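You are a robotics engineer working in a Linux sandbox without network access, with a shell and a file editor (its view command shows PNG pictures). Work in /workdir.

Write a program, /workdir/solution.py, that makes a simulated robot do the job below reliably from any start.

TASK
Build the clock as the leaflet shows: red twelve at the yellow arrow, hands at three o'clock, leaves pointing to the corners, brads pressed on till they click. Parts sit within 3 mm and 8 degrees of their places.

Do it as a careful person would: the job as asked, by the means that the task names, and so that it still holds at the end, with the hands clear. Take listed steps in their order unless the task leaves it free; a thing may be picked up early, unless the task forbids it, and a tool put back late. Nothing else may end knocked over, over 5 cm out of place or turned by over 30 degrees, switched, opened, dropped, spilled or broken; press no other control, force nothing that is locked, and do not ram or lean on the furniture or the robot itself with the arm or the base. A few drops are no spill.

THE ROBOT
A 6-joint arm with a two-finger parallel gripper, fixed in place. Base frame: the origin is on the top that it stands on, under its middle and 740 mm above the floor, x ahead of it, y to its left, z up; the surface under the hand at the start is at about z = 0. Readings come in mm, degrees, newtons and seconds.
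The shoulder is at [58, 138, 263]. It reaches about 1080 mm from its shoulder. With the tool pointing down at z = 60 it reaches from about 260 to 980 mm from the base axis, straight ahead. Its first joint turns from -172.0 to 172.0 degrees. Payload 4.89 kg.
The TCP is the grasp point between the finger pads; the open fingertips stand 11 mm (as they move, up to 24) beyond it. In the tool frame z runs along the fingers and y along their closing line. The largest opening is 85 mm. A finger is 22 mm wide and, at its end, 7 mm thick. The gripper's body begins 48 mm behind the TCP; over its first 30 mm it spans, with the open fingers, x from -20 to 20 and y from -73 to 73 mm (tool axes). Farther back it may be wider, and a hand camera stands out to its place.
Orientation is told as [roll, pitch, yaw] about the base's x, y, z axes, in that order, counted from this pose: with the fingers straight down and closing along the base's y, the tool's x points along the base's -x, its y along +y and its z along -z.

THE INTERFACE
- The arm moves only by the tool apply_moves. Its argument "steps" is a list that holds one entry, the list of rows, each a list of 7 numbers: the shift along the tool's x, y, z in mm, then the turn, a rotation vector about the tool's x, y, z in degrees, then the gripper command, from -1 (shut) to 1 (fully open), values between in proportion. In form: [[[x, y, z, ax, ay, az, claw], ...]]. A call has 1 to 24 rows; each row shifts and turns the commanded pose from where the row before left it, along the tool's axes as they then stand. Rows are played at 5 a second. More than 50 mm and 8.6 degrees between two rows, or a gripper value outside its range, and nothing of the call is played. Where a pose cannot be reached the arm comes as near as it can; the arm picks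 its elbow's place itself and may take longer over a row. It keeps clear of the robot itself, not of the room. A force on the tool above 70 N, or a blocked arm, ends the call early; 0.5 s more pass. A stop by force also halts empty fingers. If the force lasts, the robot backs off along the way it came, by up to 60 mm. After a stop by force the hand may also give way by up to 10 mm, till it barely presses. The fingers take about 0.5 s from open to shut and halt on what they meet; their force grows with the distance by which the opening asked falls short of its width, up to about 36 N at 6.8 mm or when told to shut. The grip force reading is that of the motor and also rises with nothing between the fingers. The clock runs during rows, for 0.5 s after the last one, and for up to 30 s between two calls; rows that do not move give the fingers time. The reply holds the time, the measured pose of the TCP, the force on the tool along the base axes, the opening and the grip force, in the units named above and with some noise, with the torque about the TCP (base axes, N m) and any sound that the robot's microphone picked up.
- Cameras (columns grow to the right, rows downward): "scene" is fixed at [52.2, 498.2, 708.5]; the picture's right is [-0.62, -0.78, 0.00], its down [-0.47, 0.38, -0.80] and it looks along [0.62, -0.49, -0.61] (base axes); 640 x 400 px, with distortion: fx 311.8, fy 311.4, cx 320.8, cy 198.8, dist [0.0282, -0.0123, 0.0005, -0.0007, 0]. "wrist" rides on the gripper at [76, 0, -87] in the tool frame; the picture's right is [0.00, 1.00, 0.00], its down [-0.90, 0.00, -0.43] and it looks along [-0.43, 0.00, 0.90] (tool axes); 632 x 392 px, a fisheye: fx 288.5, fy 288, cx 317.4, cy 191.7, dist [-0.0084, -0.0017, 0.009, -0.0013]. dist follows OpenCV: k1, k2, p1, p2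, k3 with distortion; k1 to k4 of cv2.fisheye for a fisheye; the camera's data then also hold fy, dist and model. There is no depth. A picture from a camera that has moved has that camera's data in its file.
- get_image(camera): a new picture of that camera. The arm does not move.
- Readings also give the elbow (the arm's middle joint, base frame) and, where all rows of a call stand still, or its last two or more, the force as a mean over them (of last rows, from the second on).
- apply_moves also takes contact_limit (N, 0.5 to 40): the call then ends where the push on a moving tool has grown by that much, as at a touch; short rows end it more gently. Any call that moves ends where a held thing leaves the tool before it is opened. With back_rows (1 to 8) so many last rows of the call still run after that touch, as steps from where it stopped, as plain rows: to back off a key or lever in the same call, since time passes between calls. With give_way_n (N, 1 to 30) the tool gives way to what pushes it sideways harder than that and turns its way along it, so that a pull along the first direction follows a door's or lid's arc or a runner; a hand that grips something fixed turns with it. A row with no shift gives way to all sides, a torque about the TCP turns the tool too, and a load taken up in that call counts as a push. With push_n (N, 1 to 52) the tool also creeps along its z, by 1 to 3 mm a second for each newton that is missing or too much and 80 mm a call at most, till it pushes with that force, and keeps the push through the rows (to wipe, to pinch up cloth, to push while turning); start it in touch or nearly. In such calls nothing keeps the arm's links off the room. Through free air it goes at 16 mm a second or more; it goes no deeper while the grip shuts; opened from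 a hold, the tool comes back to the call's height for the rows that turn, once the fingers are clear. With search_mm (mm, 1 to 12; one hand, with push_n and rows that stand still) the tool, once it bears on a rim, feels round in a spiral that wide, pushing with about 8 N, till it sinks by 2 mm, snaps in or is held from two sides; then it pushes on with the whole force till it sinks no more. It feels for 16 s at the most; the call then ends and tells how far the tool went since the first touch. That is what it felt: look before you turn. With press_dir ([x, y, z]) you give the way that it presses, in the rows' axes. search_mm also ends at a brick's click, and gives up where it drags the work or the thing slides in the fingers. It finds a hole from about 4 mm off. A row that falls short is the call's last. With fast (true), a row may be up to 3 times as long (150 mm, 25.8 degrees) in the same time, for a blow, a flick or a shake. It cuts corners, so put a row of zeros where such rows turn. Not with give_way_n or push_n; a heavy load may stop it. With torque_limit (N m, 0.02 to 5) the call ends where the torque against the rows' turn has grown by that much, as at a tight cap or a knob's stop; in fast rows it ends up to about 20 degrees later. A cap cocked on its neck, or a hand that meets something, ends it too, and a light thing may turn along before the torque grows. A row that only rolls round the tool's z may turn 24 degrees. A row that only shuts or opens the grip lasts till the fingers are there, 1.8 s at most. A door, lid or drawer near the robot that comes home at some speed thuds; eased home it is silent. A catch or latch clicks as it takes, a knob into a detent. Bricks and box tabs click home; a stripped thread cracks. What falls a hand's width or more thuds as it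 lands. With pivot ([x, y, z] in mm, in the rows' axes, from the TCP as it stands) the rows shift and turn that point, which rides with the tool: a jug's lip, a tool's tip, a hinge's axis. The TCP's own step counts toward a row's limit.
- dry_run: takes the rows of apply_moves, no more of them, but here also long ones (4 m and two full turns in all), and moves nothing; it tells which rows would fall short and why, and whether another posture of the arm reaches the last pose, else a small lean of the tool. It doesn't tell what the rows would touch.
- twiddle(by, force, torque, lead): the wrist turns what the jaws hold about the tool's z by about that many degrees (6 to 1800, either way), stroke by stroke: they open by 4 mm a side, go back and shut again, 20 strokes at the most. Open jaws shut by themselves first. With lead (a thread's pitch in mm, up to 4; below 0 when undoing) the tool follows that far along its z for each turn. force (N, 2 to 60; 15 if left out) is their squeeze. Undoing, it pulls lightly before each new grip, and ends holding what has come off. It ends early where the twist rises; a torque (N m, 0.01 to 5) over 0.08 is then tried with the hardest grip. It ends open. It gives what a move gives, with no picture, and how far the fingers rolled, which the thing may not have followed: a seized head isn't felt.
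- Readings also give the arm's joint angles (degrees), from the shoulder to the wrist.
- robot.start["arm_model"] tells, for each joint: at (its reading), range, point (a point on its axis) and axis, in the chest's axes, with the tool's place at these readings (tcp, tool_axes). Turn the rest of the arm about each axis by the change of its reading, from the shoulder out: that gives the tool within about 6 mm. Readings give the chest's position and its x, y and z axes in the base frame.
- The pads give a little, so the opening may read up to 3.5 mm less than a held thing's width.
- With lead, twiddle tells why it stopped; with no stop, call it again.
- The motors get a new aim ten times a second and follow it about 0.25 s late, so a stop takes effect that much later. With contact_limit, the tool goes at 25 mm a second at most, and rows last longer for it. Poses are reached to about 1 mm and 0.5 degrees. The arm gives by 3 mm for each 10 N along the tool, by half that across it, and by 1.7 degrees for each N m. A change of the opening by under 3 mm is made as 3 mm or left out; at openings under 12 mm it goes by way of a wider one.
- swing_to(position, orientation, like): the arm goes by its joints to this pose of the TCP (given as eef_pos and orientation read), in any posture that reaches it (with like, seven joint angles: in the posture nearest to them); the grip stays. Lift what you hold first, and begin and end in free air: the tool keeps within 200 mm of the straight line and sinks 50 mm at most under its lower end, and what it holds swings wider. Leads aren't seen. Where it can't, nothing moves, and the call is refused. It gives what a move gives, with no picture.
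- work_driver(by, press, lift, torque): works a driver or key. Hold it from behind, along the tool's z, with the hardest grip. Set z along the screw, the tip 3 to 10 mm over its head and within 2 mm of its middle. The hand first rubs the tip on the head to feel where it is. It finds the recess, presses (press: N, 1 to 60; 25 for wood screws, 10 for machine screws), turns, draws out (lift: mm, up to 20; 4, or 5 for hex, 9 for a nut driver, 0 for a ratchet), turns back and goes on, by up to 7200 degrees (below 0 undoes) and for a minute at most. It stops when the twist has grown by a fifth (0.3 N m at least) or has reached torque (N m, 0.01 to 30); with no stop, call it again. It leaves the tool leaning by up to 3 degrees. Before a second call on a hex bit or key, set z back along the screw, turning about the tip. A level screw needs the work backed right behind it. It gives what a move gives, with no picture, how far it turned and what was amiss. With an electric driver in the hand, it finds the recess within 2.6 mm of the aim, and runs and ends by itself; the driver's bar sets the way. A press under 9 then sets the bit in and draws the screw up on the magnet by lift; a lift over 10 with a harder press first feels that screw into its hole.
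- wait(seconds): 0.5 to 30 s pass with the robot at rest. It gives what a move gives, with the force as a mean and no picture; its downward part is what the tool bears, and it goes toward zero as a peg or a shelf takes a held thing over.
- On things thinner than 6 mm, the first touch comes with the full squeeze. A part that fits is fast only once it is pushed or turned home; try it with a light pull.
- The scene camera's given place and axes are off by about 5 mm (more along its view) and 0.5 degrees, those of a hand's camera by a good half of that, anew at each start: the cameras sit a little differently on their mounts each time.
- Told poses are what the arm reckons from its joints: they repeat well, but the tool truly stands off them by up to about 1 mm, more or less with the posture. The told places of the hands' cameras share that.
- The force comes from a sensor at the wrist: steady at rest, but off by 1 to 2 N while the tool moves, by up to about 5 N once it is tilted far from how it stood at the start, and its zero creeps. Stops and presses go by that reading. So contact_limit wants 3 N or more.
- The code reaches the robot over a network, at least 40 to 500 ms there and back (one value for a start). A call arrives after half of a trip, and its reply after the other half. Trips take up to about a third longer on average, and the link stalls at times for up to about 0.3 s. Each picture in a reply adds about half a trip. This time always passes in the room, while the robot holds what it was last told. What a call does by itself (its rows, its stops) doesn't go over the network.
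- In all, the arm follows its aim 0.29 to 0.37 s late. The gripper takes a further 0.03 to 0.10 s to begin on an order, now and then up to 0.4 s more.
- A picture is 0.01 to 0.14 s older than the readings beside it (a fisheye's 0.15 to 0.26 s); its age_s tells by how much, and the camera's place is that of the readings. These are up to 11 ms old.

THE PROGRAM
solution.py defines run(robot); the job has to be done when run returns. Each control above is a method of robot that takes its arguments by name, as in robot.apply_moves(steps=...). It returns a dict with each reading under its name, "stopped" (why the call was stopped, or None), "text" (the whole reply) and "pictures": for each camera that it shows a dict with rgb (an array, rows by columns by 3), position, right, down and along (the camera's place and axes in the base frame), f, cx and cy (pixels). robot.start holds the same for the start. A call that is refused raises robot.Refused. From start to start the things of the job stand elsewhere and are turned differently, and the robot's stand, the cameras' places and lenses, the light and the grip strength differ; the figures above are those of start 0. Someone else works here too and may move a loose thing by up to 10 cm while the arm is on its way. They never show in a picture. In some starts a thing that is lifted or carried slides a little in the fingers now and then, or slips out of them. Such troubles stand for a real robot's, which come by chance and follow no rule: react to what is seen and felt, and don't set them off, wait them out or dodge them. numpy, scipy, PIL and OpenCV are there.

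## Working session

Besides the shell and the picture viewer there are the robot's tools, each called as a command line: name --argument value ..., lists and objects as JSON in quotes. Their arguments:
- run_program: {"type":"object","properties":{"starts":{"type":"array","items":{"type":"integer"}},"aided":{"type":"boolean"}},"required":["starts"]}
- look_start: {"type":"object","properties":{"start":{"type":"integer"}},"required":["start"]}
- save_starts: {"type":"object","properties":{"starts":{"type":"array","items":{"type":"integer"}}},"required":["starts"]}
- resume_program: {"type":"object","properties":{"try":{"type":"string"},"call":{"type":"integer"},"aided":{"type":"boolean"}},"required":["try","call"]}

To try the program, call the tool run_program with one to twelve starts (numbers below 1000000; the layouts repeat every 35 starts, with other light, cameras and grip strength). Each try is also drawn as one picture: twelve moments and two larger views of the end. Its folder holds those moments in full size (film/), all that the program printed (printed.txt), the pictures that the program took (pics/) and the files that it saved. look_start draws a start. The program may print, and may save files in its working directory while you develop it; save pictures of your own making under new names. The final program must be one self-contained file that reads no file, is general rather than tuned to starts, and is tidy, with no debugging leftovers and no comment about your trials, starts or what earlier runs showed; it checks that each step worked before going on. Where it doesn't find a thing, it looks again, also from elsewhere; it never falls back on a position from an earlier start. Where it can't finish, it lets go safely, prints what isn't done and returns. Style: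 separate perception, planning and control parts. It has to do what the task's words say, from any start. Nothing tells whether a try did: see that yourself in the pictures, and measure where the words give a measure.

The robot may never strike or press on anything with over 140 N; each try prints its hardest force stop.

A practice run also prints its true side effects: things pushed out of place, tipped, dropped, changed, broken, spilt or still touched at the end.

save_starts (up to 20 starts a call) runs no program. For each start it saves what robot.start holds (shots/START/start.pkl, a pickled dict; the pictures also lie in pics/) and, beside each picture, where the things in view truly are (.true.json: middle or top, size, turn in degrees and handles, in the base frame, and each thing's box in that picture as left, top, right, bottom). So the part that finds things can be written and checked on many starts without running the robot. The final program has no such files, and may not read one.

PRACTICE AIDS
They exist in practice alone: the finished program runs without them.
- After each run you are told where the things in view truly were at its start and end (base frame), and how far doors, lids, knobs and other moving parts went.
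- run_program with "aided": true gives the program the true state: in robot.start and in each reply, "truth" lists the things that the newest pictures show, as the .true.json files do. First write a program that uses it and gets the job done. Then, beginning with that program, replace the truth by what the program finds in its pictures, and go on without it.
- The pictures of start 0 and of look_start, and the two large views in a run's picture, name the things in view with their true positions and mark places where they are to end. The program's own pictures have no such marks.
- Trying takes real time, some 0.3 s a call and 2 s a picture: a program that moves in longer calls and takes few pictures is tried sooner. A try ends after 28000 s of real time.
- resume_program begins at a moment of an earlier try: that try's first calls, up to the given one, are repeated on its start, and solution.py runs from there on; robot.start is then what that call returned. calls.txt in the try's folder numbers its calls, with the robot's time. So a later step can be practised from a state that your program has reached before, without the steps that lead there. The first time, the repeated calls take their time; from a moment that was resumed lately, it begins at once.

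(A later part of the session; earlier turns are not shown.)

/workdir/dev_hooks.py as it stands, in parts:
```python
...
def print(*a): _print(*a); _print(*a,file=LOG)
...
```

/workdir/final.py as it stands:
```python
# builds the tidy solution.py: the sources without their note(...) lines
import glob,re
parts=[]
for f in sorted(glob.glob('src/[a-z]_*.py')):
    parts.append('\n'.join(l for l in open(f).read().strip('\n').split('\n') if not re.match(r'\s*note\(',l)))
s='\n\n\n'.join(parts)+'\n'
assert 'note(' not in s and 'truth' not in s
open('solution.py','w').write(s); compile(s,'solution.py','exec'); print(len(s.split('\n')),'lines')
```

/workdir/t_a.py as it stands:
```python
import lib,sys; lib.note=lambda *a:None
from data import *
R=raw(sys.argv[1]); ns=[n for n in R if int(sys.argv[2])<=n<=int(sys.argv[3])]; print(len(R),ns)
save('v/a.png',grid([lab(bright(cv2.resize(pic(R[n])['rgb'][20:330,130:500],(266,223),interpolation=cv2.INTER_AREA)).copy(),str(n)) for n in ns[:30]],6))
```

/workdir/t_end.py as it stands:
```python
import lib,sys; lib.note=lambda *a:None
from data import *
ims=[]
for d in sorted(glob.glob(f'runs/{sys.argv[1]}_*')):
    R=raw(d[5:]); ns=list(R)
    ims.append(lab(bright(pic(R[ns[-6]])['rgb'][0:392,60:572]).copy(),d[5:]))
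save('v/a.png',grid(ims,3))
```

```bash
cd /workdir; python3 final.py; cmp solution.py solution_v40.txt && echo restored; grep -h HARD runs/065_*/log.txt | cut -c1-230 | head -12; awk '{d=$2-p; p=$2} $1>=697 && $1<=900 {printf "%s%s:%.1f ", substr($4,1,1),$1,d}' runs/064_start414/calls.txt; echo; awk '/== #[0-9]* lower leaves/{f=1} f' runs/065_start414/log.txt | grep -v "plaque\|audit\|on seat" | cut -c1-170 | head -24
```

```text
2857 lines
restored
HARD 245 [717.5 136.5  47.4] [546.7 140.8  97.8] [0.0, -0.3, 1.5] [ 0.8 -0.3  0. ] stopped in row 7: the held thing left the tool; the commanded pose is now the measured one ['line_up', 'hover', 'carry', 'travel', 'move']
HARD 787 [ 200.9 -311.5   29.4] [ 200.8 -311.5   29.4] [1.8, 59.3, -113.7] [-1.5 -3.6  1.7] stopped in row 4: the held thing left the tool; the commanded pose is now the measured one ['put_in', 'take', 'grip', 'squeeze', 'set_open
HARD 201 [ 650.3 -415.3   47.4] [ 593.9 -366.7   99.4] [0.1, -0.2, -45.2] [ 0.6 -1.2  1.1] stopped in row 4: the held thing left the tool; the commanded pose is now the measured one ['line_up', 'hover', 'carry', 'travel', 'move']
HARD 718 [   6.2 -356.2   27.7] [   6.2 -356.2   27.7] [3.3, -24.7, 174.0] [ 0.6 -0.8  0.6] stopped in row 2: the held thing left the tool; the commanded pose is now the measured one ['lay_better', 'take', 'grip', 'squeeze', 'set_
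HARD 743 [ 224.1 -336.2   32.2] [ 224.1 -336.5   31.6] [3.8, 53.2, -118.6] [ 0.9 -1.9  0. ] stopped in row 4: the held thing left the tool; the commanded pose is now the measured one ['put_in', 'take', 'grip', 'squeeze', 'set_open
HARD 744 [ 224.1 -336.5   31.6] [ 224.  -336.6   31.8] [3.8, 53.2, -118.6] [ 0.8 -2.   0.5] stopped in row 4: the held thing left the tool; the commanded pose is now the measured one ['put_in', 'take', 'grip', 'squeeze', 'set_open
HARD 635 [ 422.8 -321.7   27.2] [ 422.7 -321.7   27.2] [-2.4, -29.4, 95.8] [ 0.7 -0.6  0.6] stopped in row 1: the held thing left the tool; the commanded pose is now the measured one ['put_in', 'take', 'grip', 'squeeze', 'set_open
HARD 713 [567.1 354.9  35.7] [567.1 355.   35.9] [-4.9, 22.7, 66.0] [ 0.6 -0.5 -0.1] stopped in row 4: the held thing left the tool; the commanded pose is now the measured one ['put_in', 'take', 'grip', 'squeeze', 'set_opening']
HARD 715 [567.1 355.   36. ] [567.  355.1  36.2] [-4.9, 22.7, 66.0] [ 0.5 -0.3 -0.4] stopped in row 4: the held thing left the tool; the commanded pose is now the measured one ['put_in', 'take', 'grip', 'squeeze', 'set_opening']
HARD 837 [643.  287.9  31.7] [643.  288.   31.7] [6.0, 59.3, 6.3] [-1.6  0.5  2. ] stopped in row 2: the held thing left the tool; the commanded pose is now the measured one ['put_in', 'take', 'grip', 'squeeze', 'set_opening']
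g697:0.1 d698:0.3 a699:4.6 g700:0.1 a701:4.5 a702:2.4 d703:0.1 a704:3.8 a705:3.6 a706:1.2 a707:1.8 a708:1.4 a709:2.4 a710:2.2 d711:0.3 a712:3.0 g713:0.1 d714:0.3 a715:4.6 g716:0.1 a717:5.8 a718:2.0 d719:0.2 a720:5.6 a721:3.0 a722:3.5 a723:1.2 a724:1.3 a725:1.6 a726:1.4 a727:2.4 a728:2.3 d729:0.3 a730:2.0 g731:0.0 d732:0.4 a733:5.6 a734:4.8 g735:0.1 d736:3.2 d737:0.2 d738:0.1 d739:0.1 d740:0.2 d741:0.3 d742:0.1 a743:2.1 d744:0.1 a745:5.6 a746:2.8 g747:0.2 a748:2.3 a749:1.6 a750:1.8 a751:2.2 d752:0.2 a753:2.0 g754:0.1 d755:0.4 a756:5.0 g757:0.0 d758:3.2 d759:0.1 d760:0.2 d761:0.2 a762:1.0 a763:2.0 d764:0.1 a765:4.7 g766:0.1 a767:2.3 a768:1.6 a769:1.8 a770:2.0 d771:0.2 a772:2.0 g773:0.4 d774:0.3 a775:5.0 g776:0.1 d777:2.7 d778:0.1 d779:0.3 d780:0.1 a781:1.2 a782:2.0 d783:0.1 a784:4.6 g785:0.1 a786:2.2 a787:1.6 a788:1.8 a789:2.1 d790:0.2 a791:2.0 g792:0.1 d793:0.5 a794:5.0 g795:0.1 d796:3.1 d797:0.1 d798:0.2 d799:0.1 a800:1.0 a801:2.1 d802:0.1 a803:5.6 a804:5.4 g805:0.1 a806:2.1 a807:1.7 a808:1.9 a809:2.0 d810:0.3 a811:1.9 g812:0.2 d813:0.3 a814:5.0 g815:0.1 d816:3.1 d817:0.1 d818:0.1 d819:0.1 a820:1.0 a821:2.0 d822:0.2 a823:5.0 g824:0.1 a825:2.1 a826:1.6 a827:1.8 a828:2.1 d829:0.2 a830:2.0 g831:0.1 d832:0.3 a833:5.0 g834:0.2 a835:4.8 a836:2.2 d837:0.1 a838:1.8 a839:3.4 a840:2.4 a841:2.3 d842:0.2 a843:1.6 g844:0.1 d845:0.4 a846:5.0 g847:0.1 a848:5.1 a849:2.2 d850:0.2 a851:1.8 a852:3.6 a853:1.2 a854:3.6 a855:1.4 a856:2.4 a857:2.4 d858:0.3 a859:1.8 g860:0.1 d861:0.3 a862:5.0 g863:0.1 d864:8.9 d865:0.1 d866:0.2 d867:0.1 a868:1.8 d869:0.2 a870:2.6 g871:0.0 a872:2.6 a873:1.8 a874:1.8 a875:0.9 a876:1.8 a877:1.2 d878:0.3 a879:5.6 a880:1.2 a881:2.3 a882:1.9 a883:1.8 a884:1.8 d885:0.3 a886:1.4 g887:0.1 d888:0.3 a889:4.6 g890:0.1 d891:2.3 d892:0.1 d893:0.1 d894:0.1 a895:1.9 d896:0.2 a897:5.4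 g898:0.1 a899:2.6 a900:1.2 
== #735 lower leaves t=1008 cpu=162/425MB
    750 shove [ 187.14 -252.47   45.18] [ 221.74 -284.28   45.23] [ 201.2 -264.5   45.1]
    765 shove [ 254.56 -266.95   33.5 ] [ 203.03 -283.1    33.5 ] [ 201.9 -282.8   33.3]
    779 take leaf sprig [ 219.26 -298.83   15.16] 89.57 w 42.78 5.5 tilt 59.58 29.99 tip [-2.54 11.55  0.68] short 5.69
    784 measure 1.2 [0.02 0.15 0.36] 0.32
    784 gap -0.97
    784 measured [0.1  0.1  0.37] [0.29 0.02 0.14] 
   #787  [200.8, -311.5, 29.4] F [-1.5, -3.6, 1.7] op 35.5 0.0 {'stopped in row 4': 'the held thing left the tool; the commanded pose is now the measured one'}
HARD 787 [ 200.9 -311.5   29.4] [ 200.8 -311.5   29.4] [1.8, 59.3, -113.7] [-1.5 -3.6  1.7] stopped in row 4: the held thing left the tool; the commanded pose is now the 
    788 grip 33.7 1.7 [-0.05  0.46 -0.14]
    796 before 
    796 in hand 0.34 0.34 [-0.06 -1.86 -2.14] -6.35 [-0.16 -1.55 -2.16] [ 0.07  0.14 -5.66]
    796 stem 0.98 [-0.41 -0.03 -0.68]
    796 after  
    796 line up -6.49 0.0 2.99
    798 above [0.55 0.2 ]
    799 height 3.75 2.99 [-1.  -2.5  2.2]
    802 seated  
BUILT
== #821 end t=1156 cpu=180/425MB
```

```bash
cd /workdir && cat > solution.py <<'E'
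def run(robot):
    print({k: v for k, v in robot.start.items() if k in ("stops so far", "eef_pos", "orientation", "force", "opening", "stopped")})
E
```

```text
(no output)
```

resume_program --try "064_start414" --call 748

```text
start 414: the program ran to its end; ended at 1060 s after 0 calls; force stops 1, the hardest at 83 N; side effects: none; picture: runs/066_start414/film.png
truly, at the start (base frame, mm): clock plaque middle [400.0, 57.0, 35.0], turned -43.0 degrees; cream dial ring middle [283.0, -120.0, 12.0], turned -95.0 degrees; short hour hand middle [565.0, 218.0, 13.0], turned -45.0 degrees; long minute hand middle [631.0, 285.0, 12.0], turned -45.0 degrees; gold gear middle [635.0, 165.0, 14.0], turned -35.0 degrees; teal gear middle [567.0, 103.0, 14.0], turned -50.0 degrees; orange gear middle [850.0, 225.0, 14.0], turned 129.0 degrees; wooden bobbin middle [690.0, 308.0, 15.0], turned -88.0 degrees; white gear middle [718.0, 137.0, 14.0], turned -101.0 degrees; wooden bobbin middle [825.0, 289.0, 7.0], turned 139.0 degrees; red cast flower middle [385.0, -216.0, 28.0], turned -135.0 degrees; yellow cast flower middle [329.0, -354.0, 16.0], turned 27.0 degrees; red cast flower middle [387.0, -330.0, 16.0], turned 64.0 degrees; blue cast flower middle [435.0, -166.0, 28.0], turned -135.0 degrees; green leaf sprig middle [173.0, -193.0, 26.0], turned 135.0 degrees; green leaf sprig middle [218.0, -270.0, 13.0], turned 58.0 degrees
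truly, at the end (base frame, mm): clock plaque middle [400.0, 57.0, 35.0], turned -43.0 degrees; cream dial ring middle [400.0, 58.0, 32.0], turned -43.0 degrees; short hour hand middle [410.0, 48.0, 42.0], turned -131.0 degrees; long minute hand middle [416.0, 73.0, 51.0], turned -44.0 degrees; gold gear middle [364.0, 161.0, 34.0], turned -29.0 degrees; teal gear middle [290.0, 78.0, 34.0], turned -63.0 degrees; orange gear middle [333.0, 114.0, 47.0], turned 131.0 degrees; white gear middle [406.0, 144.0, 47.0], turned -100.0 degrees; red cast flower middle [491.0, 11.0, 30.0], turned -87.0 degrees; yellow cast flower middle [454.0, -29.0, 30.0], turned 76.0 degrees; red cast flower middle [399.0, -33.0, 30.0], turned -44.0 degrees; blue cast flower middle [490.0, 67.0, 30.0], turned -102.0 degrees; green leaf sprig middle [544.0, 38.0, 28.0], turned -89.0 degrees; green leaf sprig middle [207.0, -271.0, 13.0], turned 59.0 degrees; silver brad middle [363.0, 161.0, 47.0], turned 173.0 degrees; silver brad middle [333.0, 114.0, 60.0], turned -109.0 degrees
{'stopped': "stopped in row 8: the force on the tool changed by as much as was asked; the commanded pose now lies on the row's line, as far along as the tool got", 'eef_pos': [230.3, -269.6, 51.3], 'orientation': [-22.5, 5.0, -33.8], 'force': [2.1, 3.9, 8.0], 'opening': 21.1, 'stops so far': '1, the hardest at 83 N'}
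```

```bash
cd /workdir && cp solution.py probe.txt; python3 final.py
```

```text
2857 lines
```

```bash
cd /workdir && cat > t_b.py <<'E'
import re
for r in ('064_start414','065_start414'):
    L=[l.split() for l in open(f'runs/{r}/calls.txt')][:760]; s=''.join(l[3][0] for l in L); t=[0]+[float(l[1]) for l in L]
    print(r)
    for m in re.finditer('[^g]*g',s):
        if m.group() not in('dag','adag','daag') and not re.fullmatch('d+a{1,2}da{1,2}g',m.group()): print(m.start()+1,m.group(),end=' | ')
    print()
E
python3 t_b.py; grep "==\|press" runs/065_start414/log.txt | cut -c1-50 | tr '\n' ';'
```

```text
064_start414
94 aaadag | 103 aaaaaaaaag | 113 dddddag | 120 aaadag | 129 aaaaag | 173 aaaaadag | 184 aaaaaag | 199 aaaaadag | 210 aaaaaag | 225 aaaaadag | 236 aaaag | 249 aaadag | 258 aaaag | 271 aaadag | 280 aaaaag | 302 aaaadaag | 313 aaaaag | 328 aaaadag | 338 aaaag | 351 aaaadag | 361 aaaag | 373 aadaaaaddddadaag | 389 aaadag | 398 aaaag | 403 adaaaaddddadag | 417 aaadag | 426 aaaaaag | 440 adaaaaaddddadag | 455 aaaadag | 465 aaaag | 470 adaaaaddddadag | 484 aaaadag | 494 aaaaaag | 501 adaaaaaddddadag | 516 aaadag | 525 aaaaag | 539 aaaadag | 549 aaaaag | 563 aaaadag | 573 aaaaag | 595 aaaaadaaaaaadag | 621 aaadag | 630 aaaaaaag | 638 addag | 656 aaaaadag | 667 aaaag | 688 aaaaag | 701 aadaaaaaaadag | 717 aadaaaaaaaaadag | 748 aaaadag | 
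065_start414
95 aaadag | 104 aaaag | 126 aaaadag | 136 aaaag | 164 aaadag | 173 aaaag | 186 aaadaag | 196 aaaag | 210 aaadag | 219 aaaag | 239 aaaaadaadag | 267 aaadag | 276 aaaaag | 290 aaadag | 299 aaaag | 319 aaaadaag | 330 aaaag | 344 aaadag | 353 aaaag | 366 aaadaag | 376 aaaag | 381 adaaaaddddadaag | 396 aaadag | 405 aaaaag | 411 adaaaaddddadag | 425 aaaadag | 435 aaaaag | 448 aadaaaaddddadag | 463 aaadag | 472 aaaaaaaag | 481 adaaaaaddddadag | 496 aaaaadag | 507 aaaag | 512 adaaaaddddadag | 526 aaaaadag | 537 aaaaaaag | 553 aaaadag | 563 aaaaaaaadag | 574 aaaaaaadag | 584 aaaag | 597 aaadag | 606 aaaaag | 631 aaaadaaaaaadag | 648 ddddadaaag | 658 aaadaag | 668 aaaaaag | 675 adaag | 693 aaaaaadag | 705 aaaaaag | 728 aaaaaaag | 743 aadaaaaaaaadag | 
== #85 dial ring t=127 cpu=82/250MB;== #108 bobbin for the white gear t=157 cpu=84/250;== #140 bobbin for the orange gear t=207 cpu=87/25;== #177 teal gear t=255 cpu=89/265MB;== #200 gold gear t=298 cpu=104/265MB;== #230 white gear t=338 cpu=107/265MB;== #281 orange gear t=399 cpu=113/269MB;== #310 hour hand t=437 cpu=116/270MB;== #334 minute hand t=472 cpu=118/272MB;== #357 brad of the teal gear t=506 cpu=120/272MB;    385 press 15 -0.66;== #386 brad of the gold gear t=558 cpu=134/285MB;    415 press 15 -1.94;== #416 brad of the white gear t=595 cpu=136/285MB;    453 press 15 -1.83;== #454 brad of the orange gear t=641 cpu=138/288M;    485 press 15 -0.79;    486 press 28 -1.59;== #487 brad of the hands t=683 cpu=140/288MB;    516 press 15 -0.54;== #517 blue flower t=718 cpu=142/288MB;== #544 upper red flower t=749 cpu=144/301MB;== #588 yellow flower t=798 cpu=146/315MB;== #611 lower red flower t=825 cpu=148/330MB;== #674 upper leaves t=917 cpu=153/425MB;== #735 lower leaves t=1008 cpu=162/425MB;== #802 audit t=1129 cpu=176/425MB;==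 #821 end t=1156 cpu=180/425MB;
```

```bash
cd /workdir && cp probe.txt solution.py
```

```text
(no output)
```

resume_program --try "064_start414" --call 710

```text
start 414: the program ran to its end; ended at 991 s after 0 calls; force stops 1, the hardest at 83 N; side effects: none; picture: runs/067_start414/film.png
truly, at the start (base frame, mm): clock plaque middle [400.0, 57.0, 35.0], turned -43.0 degrees; cream dial ring middle [283.0, -120.0, 12.0], turned -95.0 degrees; short hour hand middle [565.0, 218.0, 13.0], turned -45.0 degrees; long minute hand middle [631.0, 285.0, 12.0], turned -45.0 degrees; gold gear middle [635.0, 165.0, 14.0], turned -35.0 degrees; teal gear middle [567.0, 103.0, 14.0], turned -50.0 degrees; orange gear middle [850.0, 225.0, 14.0], turned 129.0 degrees; wooden bobbin middle [690.0, 308.0, 15.0], turned -88.0 degrees; white gear middle [718.0, 137.0, 14.0], turned -101.0 degrees; wooden bobbin middle [825.0, 289.0, 7.0], turned 139.0 degrees; red cast flower middle [385.0, -216.0, 28.0], turned -135.0 degrees; yellow cast flower middle [329.0, -354.0, 16.0], turned 27.0 degrees; red cast flower middle [387.0, -330.0, 16.0], turned 64.0 degrees; blue cast flower middle [435.0, -166.0, 28.0], turned -135.0 degrees; green leaf sprig middle [173.0, -193.0, 26.0], turned 135.0 degrees; green leaf sprig middle [218.0, -270.0, 13.0], turned 58.0 degrees
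truly, at the end (base frame, mm): clock plaque middle [400.0, 57.0, 35.0], turned -43.0 degrees; cream dial ring middle [400.0, 58.0, 32.0], turned -43.0 degrees; short hour hand middle [410.0, 48.0, 43.0], turned -131.0 degrees; long minute hand middle [416.0, 73.0, 51.0], turned -44.0 degrees; gold gear middle [364.0, 161.0, 34.0], turned -29.0 degrees; teal gear middle [290.0, 78.0, 34.0], turned -63.0 degrees; orange gear middle [333.0, 114.0, 47.0], turned 131.0 degrees; wooden bobbin middle [405.0, 145.0, 34.0], turned -113.0 degrees; white gear middle [406.0, 144.0, 47.0], turned -100.0 degrees; wooden bobbin middle [332.0, 114.0, 34.0], turned 100.0 degrees; red cast flower middle [491.0, 11.0, 30.0], turned -87.0 degrees; yellow cast flower middle [454.0, -29.0, 30.0], turned 76.0 degrees; red cast flower middle [399.0, -33.0, 30.0], turned -44.0 degrees; blue cast flower middle [490.0, 67.0, 30.0], turned -102.0 degrees; green leaf sprig middle [544.0, 38.0, 28.0], turned -89.0 degrees; green leaf sprig middle [205.0, -268.0, 13.0], turned 58.0 degrees
{'stopped': None, 'eef_pos': [258.0, -337.1, 69.8], 'orientation': [0.0, 58.2, -72.6], 'force': [-0.5, -1.2, 1.3], 'opening': 85.1, 'stops so far': '1, the hardest at 83 N'}
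```

```bash
cd /workdir && python3 final.py; python3 t_a.py 064_start414 84 240 > /dev/null
```

```text
2857 lines
```

```bash
cd /workdir && cp probe.txt solution.py; awk '{d=$2-p; p=$2} ($1>=372 && $1<=381)||($1>=403&&$1<=409)||($1>=440&&$1<=447)||($1>=470&&$1<=476)||($1>=501&&$1<=508)||($1>=595&&$1<=610)||($1>=103&&$1<=112) {printf "%s%s:%.1f ", substr($4,1,1),$1,d}' runs/064_start414/calls.txt; echo;  awk '{d=$2-p; p=$2} ($1>=381 && $1<=387)||($1>=411&&$1<=416)||($1>=448&&$1<=455)||($1>=481&&$1<=488)||($1>=512&&$1<=518) {printf "%s%s:%.1f ", substr($4,1,1),$1,d}' runs/065_start414/calls.txt
```

```text
a103:1.7 a104:1.2 a105:1.4 a106:1.0 a107:1.0 a108:1.0 a109:0.9 a110:2.7 a111:1.8 g112:0.1 g372:0.1 a373:1.5 a374:2.2 d375:0.2 a376:1.6 a377:1.9 a378:2.0 a379:1.4 d380:0.4 d381:0.1 a403:2.2 d404:0.2 a405:1.3 a406:2.3 a407:2.0 a408:1.3 d409:0.5 a440:2.5 d441:0.2 a442:1.4 a443:2.0 a444:2.0 a445:2.0 a446:1.5 d447:0.5 a470:2.1 d471:0.2 a472:1.4 a473:2.1 a474:1.6 a475:1.4 d476:0.4 a501:2.2 d502:0.2 a503:1.4 a504:2.0 a505:2.0 a506:2.0 a507:1.4 d508:1.0 a595:2.6 a596:1.2 a597:1.2 a598:1.8 a599:1.0 d600:0.3 a601:5.6 a602:1.6 a603:2.4 a604:1.8 a605:1.8 a606:2.2 d607:0.3 a608:3.6 g609:0.1 d610:0.3 
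a381:2.0 d382:0.2 a383:2.6 a384:1.9 a385:2.0 a386:1.4 d387:0.5 a411:2.2 d412:0.1 a413:1.4 a414:2.0 a415:2.1 a416:1.4 a448:1.5 a449:2.4 d450:0.2 a451:1.4 a452:2.1 a453:2.0 a454:1.4 d455:0.4 a481:2.1 d482:0.2 a483:1.4 a484:2.0 a485:2.0 a486:2.0 a487:1.4 d488:0.4 a512:2.1 d513:0.2 a514:1.4 a515:2.0 a516:2.0 a517:1.4 d518:1.2 
```

resume_program --try "064_start414" --call 372

```text
start 414: the program ran to its end; ended at 530 s after 0 calls; force stops 0; side effects: none; picture: runs/068_start414/film.png
truly, at the start (base frame, mm): clock plaque middle [400.0, 57.0, 35.0], turned -43.0 degrees; cream dial ring middle [283.0, -120.0, 12.0], turned -95.0 degrees; short hour hand middle [565.0, 218.0, 13.0], turned -45.0 degrees; long minute hand middle [631.0, 285.0, 12.0], turned -45.0 degrees; gold gear middle [635.0, 165.0, 14.0], turned -35.0 degrees; teal gear middle [567.0, 103.0, 14.0], turned -50.0 degrees; orange gear middle [850.0, 225.0, 14.0], turned 129.0 degrees; wooden bobbin middle [690.0, 308.0, 15.0], turned -88.0 degrees; white gear middle [718.0, 137.0, 14.0], turned -101.0 degrees; wooden bobbin middle [825.0, 289.0, 7.0], turned 139.0 degrees; red cast flower middle [385.0, -216.0, 28.0], turned -135.0 degrees; yellow cast flower middle [329.0, -354.0, 16.0], turned 27.0 degrees; red cast flower middle [387.0, -330.0, 16.0], turned 64.0 degrees; blue cast flower middle [435.0, -166.0, 28.0], turned -135.0 degrees; green leaf sprig middle [173.0, -193.0, 26.0], turned 135.0 degrees; green leaf sprig middle [218.0, -270.0, 13.0], turned 58.0 degrees
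truly, at the end (base frame, mm): clock plaque middle [399.0, 57.0, 35.0], turned -43.0 degrees; cream dial ring middle [399.0, 58.0, 32.0], turned -43.0 degrees; short hour hand middle [410.0, 48.0, 43.0], turned -131.0 degrees; long minute hand middle [415.0, 74.0, 50.0], turned -43.0 degrees; gold gear middle [364.0, 161.0, 34.0], turned -29.0 degrees; teal gear middle [289.0, 78.0, 34.0], turned -63.0 degrees; orange gear middle [332.0, 114.0, 47.0], turned 131.0 degrees; wooden bobbin middle [405.0, 145.0, 34.0], turned -113.0 degrees; white gear middle [406.0, 145.0, 47.0], turned -100.0 degrees; wooden bobbin middle [332.0, 114.0, 35.0], turned 100.0 degrees; red cast flower middle [385.0, -216.0, 28.0], turned -135.0 degrees; yellow cast flower middle [329.0, -354.0, 16.0], turned 27.0 degrees; red cast flower middle [387.0, -330.0, 16.0], turned 64.0 degrees; blue cast flower middle [435.0, -166.0, 28.0], turned -135.0 degrees; green leaf sprig middle [173.0, -193.0, 26.0], turned 135.0 degrees; silver brad middle [615.0, 78.0, 14.0], turned 173.0 degrees
{'stopped': None, 'eef_pos': [287.0, 79.8, 84.2], 'orientation': [-0.1, -11.8, 149.7], 'force': [1.0, -0.4, 0.3], 'opening': 85.1}
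```

```bash
cd /workdir && python3 final.py
```

```text
2857 lines
```

```bash
cd /workdir && printf 'def run(robot):\n    print(robot.start["text"][:900])\n' > solution.py
```

```text
(no output)
```

resume_program --try "064_start414" --call 474

```text
start 414: the program ran to its end; ended at 660 s after 0 calls; force stops 0; side effects: clock brad2 is still touched; picture: runs/069_start414/film.png
truly, at the start (base frame, mm): clock plaque middle [400.0, 57.0, 35.0], turned -43.0 degrees; cream dial ring middle [283.0, -120.0, 12.0], turned -95.0 degrees; short hour hand middle [565.0, 218.0, 13.0], turned -45.0 degrees; long minute hand middle [631.0, 285.0, 12.0], turned -45.0 degrees; gold gear middle [635.0, 165.0, 14.0], turned -35.0 degrees; teal gear middle [567.0, 103.0, 14.0], turned -50.0 degrees; orange gear middle [850.0, 225.0, 14.0], turned 129.0 degrees; wooden bobbin middle [690.0, 308.0, 15.0], turned -88.0 degrees; white gear middle [718.0, 137.0, 14.0], turned -101.0 degrees; wooden bobbin middle [825.0, 289.0, 7.0], turned 139.0 degrees; red cast flower middle [385.0, -216.0, 28.0], turned -135.0 degrees; yellow cast flower middle [329.0, -354.0, 16.0], turned 27.0 degrees; red cast flower middle [387.0, -330.0, 16.0], turned 64.0 degrees; blue cast flower middle [435.0, -166.0, 28.0], turned -135.0 degrees; green leaf sprig middle [173.0, -193.0, 26.0], turned 135.0 degrees; green leaf sprig middle [218.0, -270.0, 13.0], turned 58.0 degrees
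truly, at the end (base frame, mm): clock plaque middle [400.0, 58.0, 35.0], turned -43.0 degrees; cream dial ring middle [400.0, 58.0, 32.0], turned -43.0 degrees; short hour hand middle [410.0, 48.0, 43.0], turned -131.0 degrees; long minute hand middle [416.0, 74.0, 50.0], turned -43.0 degrees; gold gear middle [364.0, 161.0, 33.0], turned -29.0 degrees; teal gear middle [290.0, 79.0, 34.0], turned -63.0 degrees; orange gear middle [333.0, 114.0, 46.0], turned 131.0 degrees; white gear middle [406.0, 145.0, 46.0], turned -100.0 degrees; wooden bobbin middle [332.0, 114.0, 34.0], turned 100.0 degrees; red cast flower middle [385.0, -216.0, 28.0], turned -135.0 degrees; red cast flower middle [387.0, -330.0, 16.0], turned 64.0 degrees; blue cast flower middle [435.0, -166.0, 28.0], turned -135.0 degrees; green leaf sprig middle [173.0, -193.0, 26.0], turned 135.0 degrees; silver brad middle [363.0, 162.0, 45.0], turned 173.0 degrees; silver brad middle [333.0, 115.0, 60.0], turned -108.0 degrees; silver brad middle [406.0, 146.0, 59.0], turned -118.0 degrees
time_s: 660.3
eef_pos: [331.9, 113.3, 90.6]
orientation: [-0.2, 0.2, 2.6]
force: [-2.9, -0.4, 14.5]
mean force: [-2.54, -0.51, 13.24]
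ft_torque: [0.08, 0.05, 0.01]
opening: 0.0
finger_force: 18.2
joint angles: [-4.3, -0.3, 0.0, 155.3, 154.8, 90.2, -6.9]
elbow: [58.1, 6.8, 688.1]
joints allow a turn about the tool's z of: [180.0, -160.0]
chest position: [-0.1, -0.1, 263.0]
chest axes: [[1.0, 0.0, 0.0002], [0.0, 1.0, 0.0001], [-0.0002, -0.0001, 1.0]]
```

```bash
cd /workdir && python3 final.py; cmp solution.py solution_v40.txt && echo restored
```

```text
2857 lines
restored
```

```bash
cd /workdir && cp probe.txt solution.py
```

```text
(no output)
```

resume_program --try "064_start414" --call 637

```text
start 414: the program ran to its end; ended at 871 s after 0 calls; force stops 0; side effects: none; picture: runs/070_start414/film.png
truly, at the start (base frame, mm): clock plaque middle [400.0, 57.0, 35.0], turned -43.0 degrees; cream dial ring middle [283.0, -120.0, 12.0], turned -95.0 degrees; short hour hand middle [565.0, 218.0, 13.0], turned -45.0 degrees; long minute hand middle [631.0, 285.0, 12.0], turned -45.0 degrees; gold gear middle [635.0, 165.0, 14.0], turned -35.0 degrees; teal gear middle [567.0, 103.0, 14.0], turned -50.0 degrees; orange gear middle [850.0, 225.0, 14.0], turned 129.0 degrees; wooden bobbin middle [690.0, 308.0, 15.0], turned -88.0 degrees; white gear middle [718.0, 137.0, 14.0], turned -101.0 degrees; wooden bobbin middle [825.0, 289.0, 7.0], turned 139.0 degrees; red cast flower middle [385.0, -216.0, 28.0], turned -135.0 degrees; yellow cast flower middle [329.0, -354.0, 16.0], turned 27.0 degrees; red cast flower middle [387.0, -330.0, 16.0], turned 64.0 degrees; blue cast flower middle [435.0, -166.0, 28.0], turned -135.0 degrees; green leaf sprig middle [173.0, -193.0, 26.0], turned 135.0 degrees; green leaf sprig middle [218.0, -270.0, 13.0], turned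 58.0 degrees
truly, at the end (base frame, mm): clock plaque middle [400.0, 57.0, 35.0], turned -43.0 degrees; cream dial ring middle [400.0, 58.0, 32.0], turned -43.0 degrees; short hour hand middle [410.0, 48.0, 43.0], turned -131.0 degrees; long minute hand middle [416.0, 75.0, 51.0], turned -42.0 degrees; gold gear middle [364.0, 161.0, 34.0], turned -29.0 degrees; teal gear middle [290.0, 78.0, 34.0], turned -63.0 degrees; orange gear middle [333.0, 114.0, 47.0], turned 131.0 degrees; wooden bobbin middle [405.0, 145.0, 34.0], turned -113.0 degrees; white gear middle [406.0, 145.0, 47.0], turned -100.0 degrees; wooden bobbin middle [332.0, 114.0, 34.0], turned 100.0 degrees; red cast flower middle [483.0, 17.0, 37.0], turned -96.0 degrees; blue cast flower middle [490.0, 66.0, 30.0], turned -103.0 degrees; green leaf sprig middle [173.0, -193.0, 26.0], turned 135.0 degrees; green leaf sprig middle [218.0, -270.0, 13.0], turned 58.0 degrees; silver brad middle [363.0, 161.0, 47.0], turned 173.0 degrees; silver brad middle [333.0, 114.0, 61.0], turned -108.0 degrees
{'stopped': None, 'eef_pos': [388.0, -17.1, 95.3], 'orientation': [-0.2, -23.5, -57.6], 'force': [0.3, -0.3, 0.7], 'opening': 42.5}
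```

```bash
cd /workdir && python3 final.py; cmp solution.py solution_v40.txt && echo restored; awk '{d=$2-p; p=$2} $1>=475 && $1<=697 && $4!="dry_run" {printf "%s%s:%.1f ", substr($4,1,1),$1,d}' runs/064_start414/calls.txt
```

```text
2857 lines
restored
a475:1.4 a480:1.9 a482:3.2 g483:0.1 a484:2.6 a485:1.2 a486:1.8 a487:1.0 a489:2.8 g490:0.1 a492:1.4 g493:0.1 a494:1.7 a495:1.4 a496:1.4 a497:1.0 a498:1.8 a499:1.8 g500:0.1 a501:2.2 a503:1.4 a504:2.0 a505:2.0 a506:2.0 a507:1.4 a512:2.1 a514:2.6 g515:0.1 a516:2.5 a517:1.8 a518:1.2 a520:3.0 g521:0.1 a523:1.6 g524:0.1 a525:1.6 a526:1.6 a527:1.8 a528:1.8 a529:1.8 g530:0.1 a535:1.8 a537:3.0 g538:0.1 a539:2.5 a540:1.2 a541:1.8 a542:1.3 a544:3.2 g545:0.1 a547:1.6 g548:0.1 a549:1.7 a550:1.2 a551:2.2 a552:1.8 a553:1.8 g554:0.1 a559:1.7 a561:3.4 g562:0.2 a563:2.5 a564:1.2 a565:1.8 a566:1.3 a568:3.8 g569:0.1 a571:1.6 g572:0.1 a573:1.7 a574:1.2 a575:2.2 a576:1.8 a577:1.8 g578:0.1 a579:2.3 a581:3.4 g582:0.1 a584:4.7 g585:0.1 a590:1.9 a592:5.8 a593:3.0 g594:0.1 a595:2.6 a596:1.2 a597:1.2 a598:1.8 a599:1.0 a601:5.6 a602:1.6 a603:2.4 a604:1.8 a605:1.8 a606:2.2 a608:3.6 g609:0.1 a611:4.6 g612:0.0 a617:1.9 a619:4.2 g620:0.1 a621:2.6 a622:2.5 a623:1.0 a625:4.6 g626:0.1 a628:1.6 g629:0.2 a630:1.6 a631:1.2 a632:1.2 a633:1.6 a634:1.8 a635:1.8 a636:1.8 g637:0.1 a638:2.1 a641:5.4 g642:0.1 a644:5.6 a645:1.6 g646:0.2 a651:2.0 a652:1.8 a654:2.8 g655:0.1 a656:2.6 a657:1.8 a658:1.6 a659:1.6 a660:2.6 a662:5.6 g663:0.1 a665:1.6 g666:0.1 a667:1.8 a668:2.3 a669:1.8 a670:1.8 g671:0.1 a672:2.3 a674:1.8 g675:0.2 a677:4.6 g678:0.1 a683:2.0 a685:5.6 a686:1.2 g687:0.1 a688:2.6 a689:2.2 a690:2.0 a691:1.8 a692:1.8 g693:0.1 a694:2.6 a696:3.6 g697:0.1 
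```

```bash
cd /workdir && for r in 064 066 067 068 069 070; do echo $r $(awk '$1==372||$1==472||$1==473||$1==474||$1==475||$1==637||$1==710||$1==748{printf "%s:%s ",$1,$2}' runs/${r}_start414/calls.txt); done; cat > t_b.py <<'E'
import re,glob,collections
c=collections.Counter()
for f in sorted(glob.glob('runs/0[3-6]*/log.txt')):
    try: t={int(l.split()[0]):float(l.split()[1]) for l in open(f[:-7]+'calls.txt')}
    except Exception: continue
    for m in re.finditer(r'^ +(\d+) press (\d+) (\S+)',open(f).read(),re.M):
        n=int(m[1])
        if n in t and n-1 in t:
            d=round(t[n]-t[n-1],1); c[d]+=1
            if d<1.8: print(f,m[0],d)
print(sorted(c.items()))
E
python3 t_b.py | tail -12; grep -l "over 70\|above 70\|70 N" runs/*/log.txt runs/*/printed.txt | head; grep -h "push_n" runs/065_start414/log.txt | cut -c1-220
```

```text
064 372:530.4 472:656.1 473:658.2 474:659.8 475:661.2 637:870.6 710:991.0 748:1060.2
066 372:530.4 472:656.1 473:658.2 474:659.8 475:661.2 637:870.6 710:991.0 748:1060.2
067 372:530.4 472:656.1 473:658.2 474:659.8 475:661.2 637:870.6 710:991.0
068 372:530.4
069 372:530.4 472:656.1 473:658.2 474:660.3
070 372:530.4 472:656.1 473:658.2 474:660.3 475:661.7 637:870.6
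[(1.8, 7), (1.9, 134), (2.0, 167), (2.1, 86), (2.2, 52), (2.3, 23), (2.4, 9), (2.5, 17), (2.6, 4)]
   #385 {'push_n': 15} [296.1, 79.1, 76.5] F [-3.4, 0.4, 15.5] op 0.0 18.3 {'heard': 'snap'}
   #415 {'push_n': 15} [363.6, 160.4, 75.6] F [-3.4, -1.0, 16.4] op 0.0 18.3 {'heard': 'snap'}
   #453 {'push_n': 15} [406.6, 145.5, 88.8] F [-2.1, -0.6, 13.5] op 0.0 18.1 {'heard': 'snap'}
   #486 {'push_n': 28} [333.7, 114.6, 89.1] F [-6.3, 2.1, 28.1] op 0.0 18.0 {'heard': 'snap'}
   #516 {'push_n': 15} [400.3, 55.9, 93.1] F [-3.8, 0.3, 16.7] op 0.0 17.9 {'heard': 'snap'}
```

```bash
cd /workdir
python3 - <<'E'
import ast,re,collections
s=open('/workdir/solution.py').read(); t=ast.parse(s)
words=collections.Counter(re.findall(r'\w+',s))
names={n.name for n in ast.walk(t) if isinstance(n,(ast.FunctionDef,ast.ClassDef))}|{n.id for n in ast.walk(t) if isinstance(n,ast.Name) and isinstance(n.ctx,ast.Store)}|{n.attr for n in ast.walk(t) if isinstance(n,ast.Attribute) and isinstance(n.ctx,ast.Store)}
print('used once:',[n for n in names if words[n]<2])
for f in ast.walk(t):
    if isinstance(f,ast.FunctionDef):
        st={n.id for n in ast.walk(f) if isinstance(n,ast.Name) and isinstance(n.ctx,ast.Store)}|{a.arg for a in f.args.args}
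        ld={n.id for n in ast.walk(f) if isinstance(n,ast.Name) and isinstance(n.ctx,ast.Load)}
        if st-ld-{'_','self'}: print(f.name,st-ld-{'_','self'})
print('files/debug:',re.findall(r'\bopen\(|pickle|imwrite|imread|truth|TODO|debug|\btrial|\bstart \d',s), 'max line',max(map(len,s.split('\n'))))
E
cmp solution.py solution_v40.txt && echo final-in-place
```

```text
used once: []
turn_costs {'goals'}
files/debug: [] max line 110
final-in-place
```

run_program --starts '[422,423,424,425,426]'

```text
start 422: the program ran to its end; ended at 984 s after 701 calls; force stops 0; side effects: none; picture: runs/071_start422/film.png
truly, at the start (base frame, mm): clock plaque middle [442.0, 53.0, 35.0], turned -135.0 degrees; cream dial ring middle [283.0, -120.0, 12.0], turned -95.0 degrees; short hour hand middle [565.0, 218.0, 13.0], turned -45.0 degrees; long minute hand middle [632.0, 285.0, 12.0], turned -45.0 degrees; gold gear middle [682.0, 95.0, 14.0], turned -135.0 degrees; teal gear middle [619.0, 159.0, 14.0], turned -135.0 degrees; orange gear middle [801.0, 92.0, 10.0], turned 66.0 degrees; white gear middle [822.0, 240.0, 14.0], turned -67.0 degrees; red cast flower middle [385.0, -216.0, 28.0], turned -135.0 degrees; yellow cast flower middle [323.0, -377.0, 16.0], turned 35.0 degrees; red cast flower middle [354.0, -309.0, 24.0], turned 159.0 degrees; blue cast flower middle [435.0, -166.0, 28.0], turned -135.0 degrees; green leaf sprig middle [173.0, -193.0, 26.0], turned 135.0 degrees; green leaf sprig middle [223.0, -243.0, 26.0], turned 135.0 degrees; silver brad middle [618.0, 56.0, 14.0], turned 93.0 degrees; silver brad middle [599.0, 10.0, 14.0], turned -102.0 degrees
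truly, at the end (base frame, mm): clock plaque middle [441.0, 104.0, 35.0], turned -135.0 degrees; cream dial ring middle [441.0, 103.0, 32.0], turned -136.0 degrees; short hour hand middle [431.0, 94.0, 43.0], turned 136.0 degrees; long minute hand middle [457.0, 87.0, 51.0], turned -136.0 degrees; gold gear middle [546.0, 135.0, 34.0], turned -136.0 degrees; teal gear middle [467.0, 212.0, 34.0], turned -120.0 degrees; orange gear middle [501.0, 168.0, 47.0], turned 143.0 degrees; wooden bobbin middle [502.0, 168.0, 35.0], turned -59.0 degrees; white gear middle [528.0, 94.0, 47.0], turned -82.0 degrees; wooden bobbin middle [528.0, 94.0, 35.0], turned -6.0 degrees; red cast flower middle [391.0, 15.0, 30.0], turned -135.0 degrees; yellow cast flower middle [353.0, 54.0, 30.0], turned 33.0 degrees; red cast flower middle [351.0, 109.0, 30.0], turned 173.0 degrees; blue cast flower middle [446.0, 13.0, 30.0], turned -135.0 degrees; green leaf sprig middle [297.0, 81.0, 28.0], turned 94.0 degrees; green leaf sprig middle [415.0, -39.0, 28.0], turned 178.0 degrees
The clock is built.

start 423: the program ran to its end; ended at 895 s after 708 calls; force stops 0; side effects: none; picture: runs/071_start423/film.png
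truly, at the start (base frame, mm): clock plaque middle [443.0, 61.0, 35.0], turned -134.0 degrees; cream dial ring middle [286.0, -113.0, 12.0], turned -94.0 degrees; short hour hand middle [564.0, 228.0, 13.0], turned -44.0 degrees; long minute hand middle [631.0, 295.0, 12.0], turned -44.0 degrees; gold gear middle [685.0, 122.0, 14.0], turned 131.0 degrees; teal gear middle [619.0, 169.0, 14.0], turned -134.0 degrees; orange gear middle [801.0, 167.0, 14.0], turned 83.0 degrees; wooden bobbin middle [742.0, 103.0, 15.0], turned -138.0 degrees; white gear middle [780.0, 301.0, 14.0], turned -142.0 degrees; wooden bobbin middle [836.0, 250.0, 15.0], turned 107.0 degrees; red cast flower middle [291.0, -306.0, 28.0], turned -135.0 degrees; yellow cast flower middle [412.0, -266.0, 16.0], turned 136.0 degrees; red cast flower middle [390.0, -328.0, 16.0], turned -158.0 degrees; blue cast flower middle [438.0, -158.0, 28.0], turned -134.0 degrees; green leaf sprig middle [177.0, -187.0, 26.0], turned 136.0 degrees; green leaf sprig middle [227.0, -236.0, 26.0], turned 136.0 degrees
truly, at the end (base frame, mm): clock plaque middle [444.0, 61.0, 35.0], turned -134.0 degrees; cream dial ring middle [444.0, 60.0, 32.0], turned -135.0 degrees; short hour hand middle [434.0, 52.0, 43.0], turned 133.0 degrees; long minute hand middle [461.0, 45.0, 51.0], turned -133.0 degrees; gold gear middle [549.0, 94.0, 34.0], turned 131.0 degrees; teal gear middle [469.0, 169.0, 34.0], turned -134.0 degrees; orange gear middle [503.0, 126.0, 47.0], turned 83.0 degrees; wooden bobbin middle [531.0, 52.0, 35.0], turned -127.0 degrees; white gear middle [532.0, 52.0, 47.0], turned -172.0 degrees; wooden bobbin middle [502.0, 126.0, 35.0], turned 105.0 degrees; red cast flower middle [396.0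, -28.0, 30.0], turned -121.0 degrees; yellow cast flower middle [357.0, 9.0, 30.0], turned 121.0 degrees; red cast flower middle [354.0, 65.0, 30.0], turned -158.0 degrees; blue cast flower middle [450.0, -29.0, 30.0], turned -134.0 degrees; green leaf sprig middle [301.0, 36.0, 28.0], turned 92.0 degrees; silver brad middle [469.0, 170.0, 47.0], turned -117.0 degrees
The clock is built.

start 424: the program ran to its end; ended at 986 s after 720 calls; force stops 0; side effects: none; picture: runs/071_start424/film.png
truly, at the start (base frame, mm): clock plaque middle [442.0, 53.0, 35.0], turned -135.0 degrees; cream dial ring middle [283.0, -120.0, 12.0], turned -95.0 degrees; short hour hand middle [565.0, 218.0, 13.0], turned -45.0 degrees; long minute hand middle [631.0, 285.0, 12.0], turned -45.0 degrees; gold gear middle [693.0, 109.0, 14.0], turned -34.0 degrees; teal gear middle [588.0, 168.0, 14.0], turned -38.0 degrees; orange gear middle [766.0, 226.0, 14.0], turned 53.0 degrees; wooden bobbin middle [782.0, 112.0, 15.0], turned -98.0 degrees; white gear middle [876.0, 234.0, 10.0], turned -94.0 degrees; wooden bobbin middle [800.0, 286.0, 15.0], turned 138.0 degrees; red cast flower middle [385.0, -216.0, 28.0], turned -135.0 degrees; yellow cast flower middle [253.0, -369.0, 16.0], turned 126.0 degrees; red cast flower middle [353.0, -336.0, 16.0], turned 80.0 degrees; blue cast flower middle [450.0, -130.0, 24.0], turned 167.0 degrees; green leaf sprig middle [173.0, -193.0, 26.0], turned 135.0 degrees; green leaf sprig middle [215.0, -271.0, 19.0], turned 107.0 degrees
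truly, at the end (base frame, mm): clock plaque middle [442.0, 53.0, 35.0], turned -135.0 degrees; cream dial ring middle [442.0, 53.0, 32.0], turned -136.0 degrees; short hour hand middle [433.0, 43.0, 43.0], turned 135.0 degrees; long minute hand middle [459.0, 37.0, 51.0], turned -134.0 degrees; gold gear middle [548.0, 85.0, 34.0], turned -33.0 degrees; teal gear middle [469.0, 162.0, 34.0], turned -38.0 degrees; orange gear middle [502.0, 118.0, 47.0], turned 53.0 degrees; wooden bobbin middle [502.0, 118.0, 35.0], turned -104.0 degrees; white gear middle [530.0, 43.0, 47.0], turned -153.0 degrees; wooden bobbin middle [529.0, 43.0, 35.0], turned 104.0 degrees; red cast flower middle [393.0, -36.0, 30.0], turned -135.0 degrees; yellow cast flower middle [355.0, 2.0, 30.0], turned 124.0 degrees; red cast flower middle [352.0, 58.0, 30.0], turned -12.0 degrees; blue cast flower middle [448.0, -38.0, 30.0], turned 167.0 degrees; green leaf sprig middle [417.0, -89.0, 28.0], turned 178.0 degrees; green leaf sprig middle [299.0, 29.0, 28.0], turned 93.0 degrees
The clock is built.

start 425: the program ran to its end; ended at 1151 s after 814 calls; force stops 0; side effects: none; picture: runs/071_start425/film.png
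truly, at the start (base frame, mm): clock plaque middle [442.0, 53.0, 35.0], turned -135.0 degrees; cream dial ring middle [283.0, -120.0, 12.0], turned -95.0 degrees; short hour hand middle [565.0, 218.0, 13.0], turned -45.0 degrees; long minute hand middle [632.0, 285.0, 12.0], turned -45.0 degrees; gold gear middle [682.0, 95.0, 14.0], turned -135.0 degrees; teal gear middle [610.0, 147.0, 14.0], turned -55.0 degrees; orange gear middle [779.0, 153.0, 14.0], turned 36.0 degrees; wooden bobbin middle [765.0, 344.0, 7.0], turned -43.0 degrees; white gear middle [878.0, 163.0, 6.0], turned -150.0 degrees; red cast flower middle [385.0, -216.0, 28.0], turned -135.0 degrees; yellow cast flower middle [264.0, -341.0, 24.0], turned 88.0 degrees; red cast flower middle [381.0, -342.0, 16.0], turned 171.0 degrees; blue cast flower middle [435.0, -166.0, 28.0], turned -135.0 degrees; green leaf sprig middle [173.0, -193.0, 26.0], turned 135.0 degrees; green leaf sprig middle [212.0, -294.0, 22.0], turned -44.0 degrees; silver brad middle [582.0, -1.0, 14.0], turned 61.0 degrees
truly, at the end (base frame, mm): clock plaque middle [442.0, 53.0, 35.0], turned -135.0 degrees; cream dial ring middle [442.0, 52.0, 32.0], turned -136.0 degrees; short hour hand middle [433.0, 44.0, 43.0], turned 132.0 degrees; long minute hand middle [459.0, 37.0, 51.0], turned -135.0 degrees; gold gear middle [548.0, 85.0, 34.0], turned -135.0 degrees; teal gear middle [468.0, 161.0, 34.0], turned -55.0 degrees; orange gear middle [503.0, 118.0, 47.0], turned 36.0 degrees; wooden bobbin middle [503.0, 117.0, 35.0], turned -37.0 degrees; white gear middle [530.0, 43.0, 47.0], turned -171.0 degrees; wooden bobbin middle [529.0, 43.0, 35.0], turned 128.0 degrees; red cast flower middle [393.0, -36.0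, 30.0], turned -149.0 degrees; yellow cast flower middle [354.0, 2.0, 30.0], turned 149.0 degrees; red cast flower middle [353.0, 59.0, 30.0], turned 152.0 degrees; blue cast flower middle [448.0, -37.0, 30.0], turned -134.0 degrees; green leaf sprig middle [418.0, -90.0, 28.0], turned 178.0 degrees; green leaf sprig middle [300.0, 30.0, 28.0], turned 92.0 degrees
bobbin for the orange gear: the part does not seem to lie as it did
hour hand: the part has slipped out of the fingers
The clock is built.

start 426: the program ran to its end; ended at 1075 s after 761 calls; force stops 0; side effects: none; picture: runs/071_start426/film.png
truly, at the start (base frame, mm): clock plaque middle [405.0, 60.0, 35.0], turned 134.0 degrees; cream dial ring middle [283.0, -120.0, 12.0], turned -95.0 degrees; short hour hand middle [565.0, 218.0, 13.0], turned -45.0 degrees; long minute hand middle [632.0, 285.0, 12.0], turned -45.0 degrees; gold gear middle [682.0, 95.0, 14.0], turned -135.0 degrees; teal gear middle [608.0, 155.0, 14.0], turned 60.0 degrees; orange gear middle [668.0, 256.0, 14.0], turned -120.0 degrees; wooden bobbin middle [774.0, 269.0, 15.0], turned 162.0 degrees; white gear middle [805.0, 214.0, 14.0], turned -51.0 degrees; wooden bobbin middle [789.0, 80.0, 7.0], turned 93.0 degrees; red cast flower middle [385.0, -216.0, 28.0], turned -135.0 degrees; yellow cast flower middle [266.0, -296.0, 24.0], turned 36.0 degrees; red cast flower middle [336.0, -265.0, 28.0], turned -135.0 degrees; blue cast flower middle [435.0, -166.0, 28.0], turned -135.0 degrees; green leaf sprig middle [173.0, -193.0, 26.0], turned 135.0 degrees; green leaf sprig middle [223.0, -243.0, 26.0], turned 135.0 degrees
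truly, at the end (base frame, mm): clock plaque middle [405.0, 60.0, 35.0], turned 134.0 degrees; cream dial ring middle [404.0, 60.0, 32.0], turned 134.0 degrees; short hour hand middle [397.0, 70.0, 43.0], turned 45.0 degrees; long minute hand middle [388.0, 45.0, 51.0], turned 130.0 degrees; gold gear middle [435.0, -46.0, 34.0], turned -166.0 degrees; teal gear middle [514.0, 33.0, 34.0], turned 45.0 degrees; orange gear middle [469.0, -2.0, 47.0], turned -152.0 degrees; wooden bobbin middle [469.0, -1.0, 35.0], turned 52.0 degrees; red cast flower middle [317.0, 110.0, 30.0], turned -150.0 degrees; yellow cast flower middle [356.0, 149.0, 30.0], turned 37.0 degrees; red cast flower middle [412.0, 150.0, 30.0], turned -106.0 degrees; blue cast flower middle [315.0, 56.0, 30.0], turned 136.0 degrees; green leaf sprig middle [262.0, 87.0, 28.0], turned 88.0 degrees; green leaf sprig middle [384.0, 203.0, 28.0], turned 2.0 degrees; silver brad middle [436.0, -46.0, 47.0], turned -142.0 degrees; silver brad middle [513.0, 32.0, 47.0], turned -121.0 degrees
brad of the gold gear: the part does not seem to lie as it did
upper leaves: the part has slipped out of the fingers
upper leaves: the part did not go into its seat
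The clock is built.
```

```bash
cd /workdir && cmp solution.py solution_v40.txt && echo same && wc solution.py && python3 t_end.py 071 && ls -la v/a.png
```

```text
same
  2856  17295 144581 solution.py
-rw-r--r-- 1 agent agent 1657082 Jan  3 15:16 v/a.png
```

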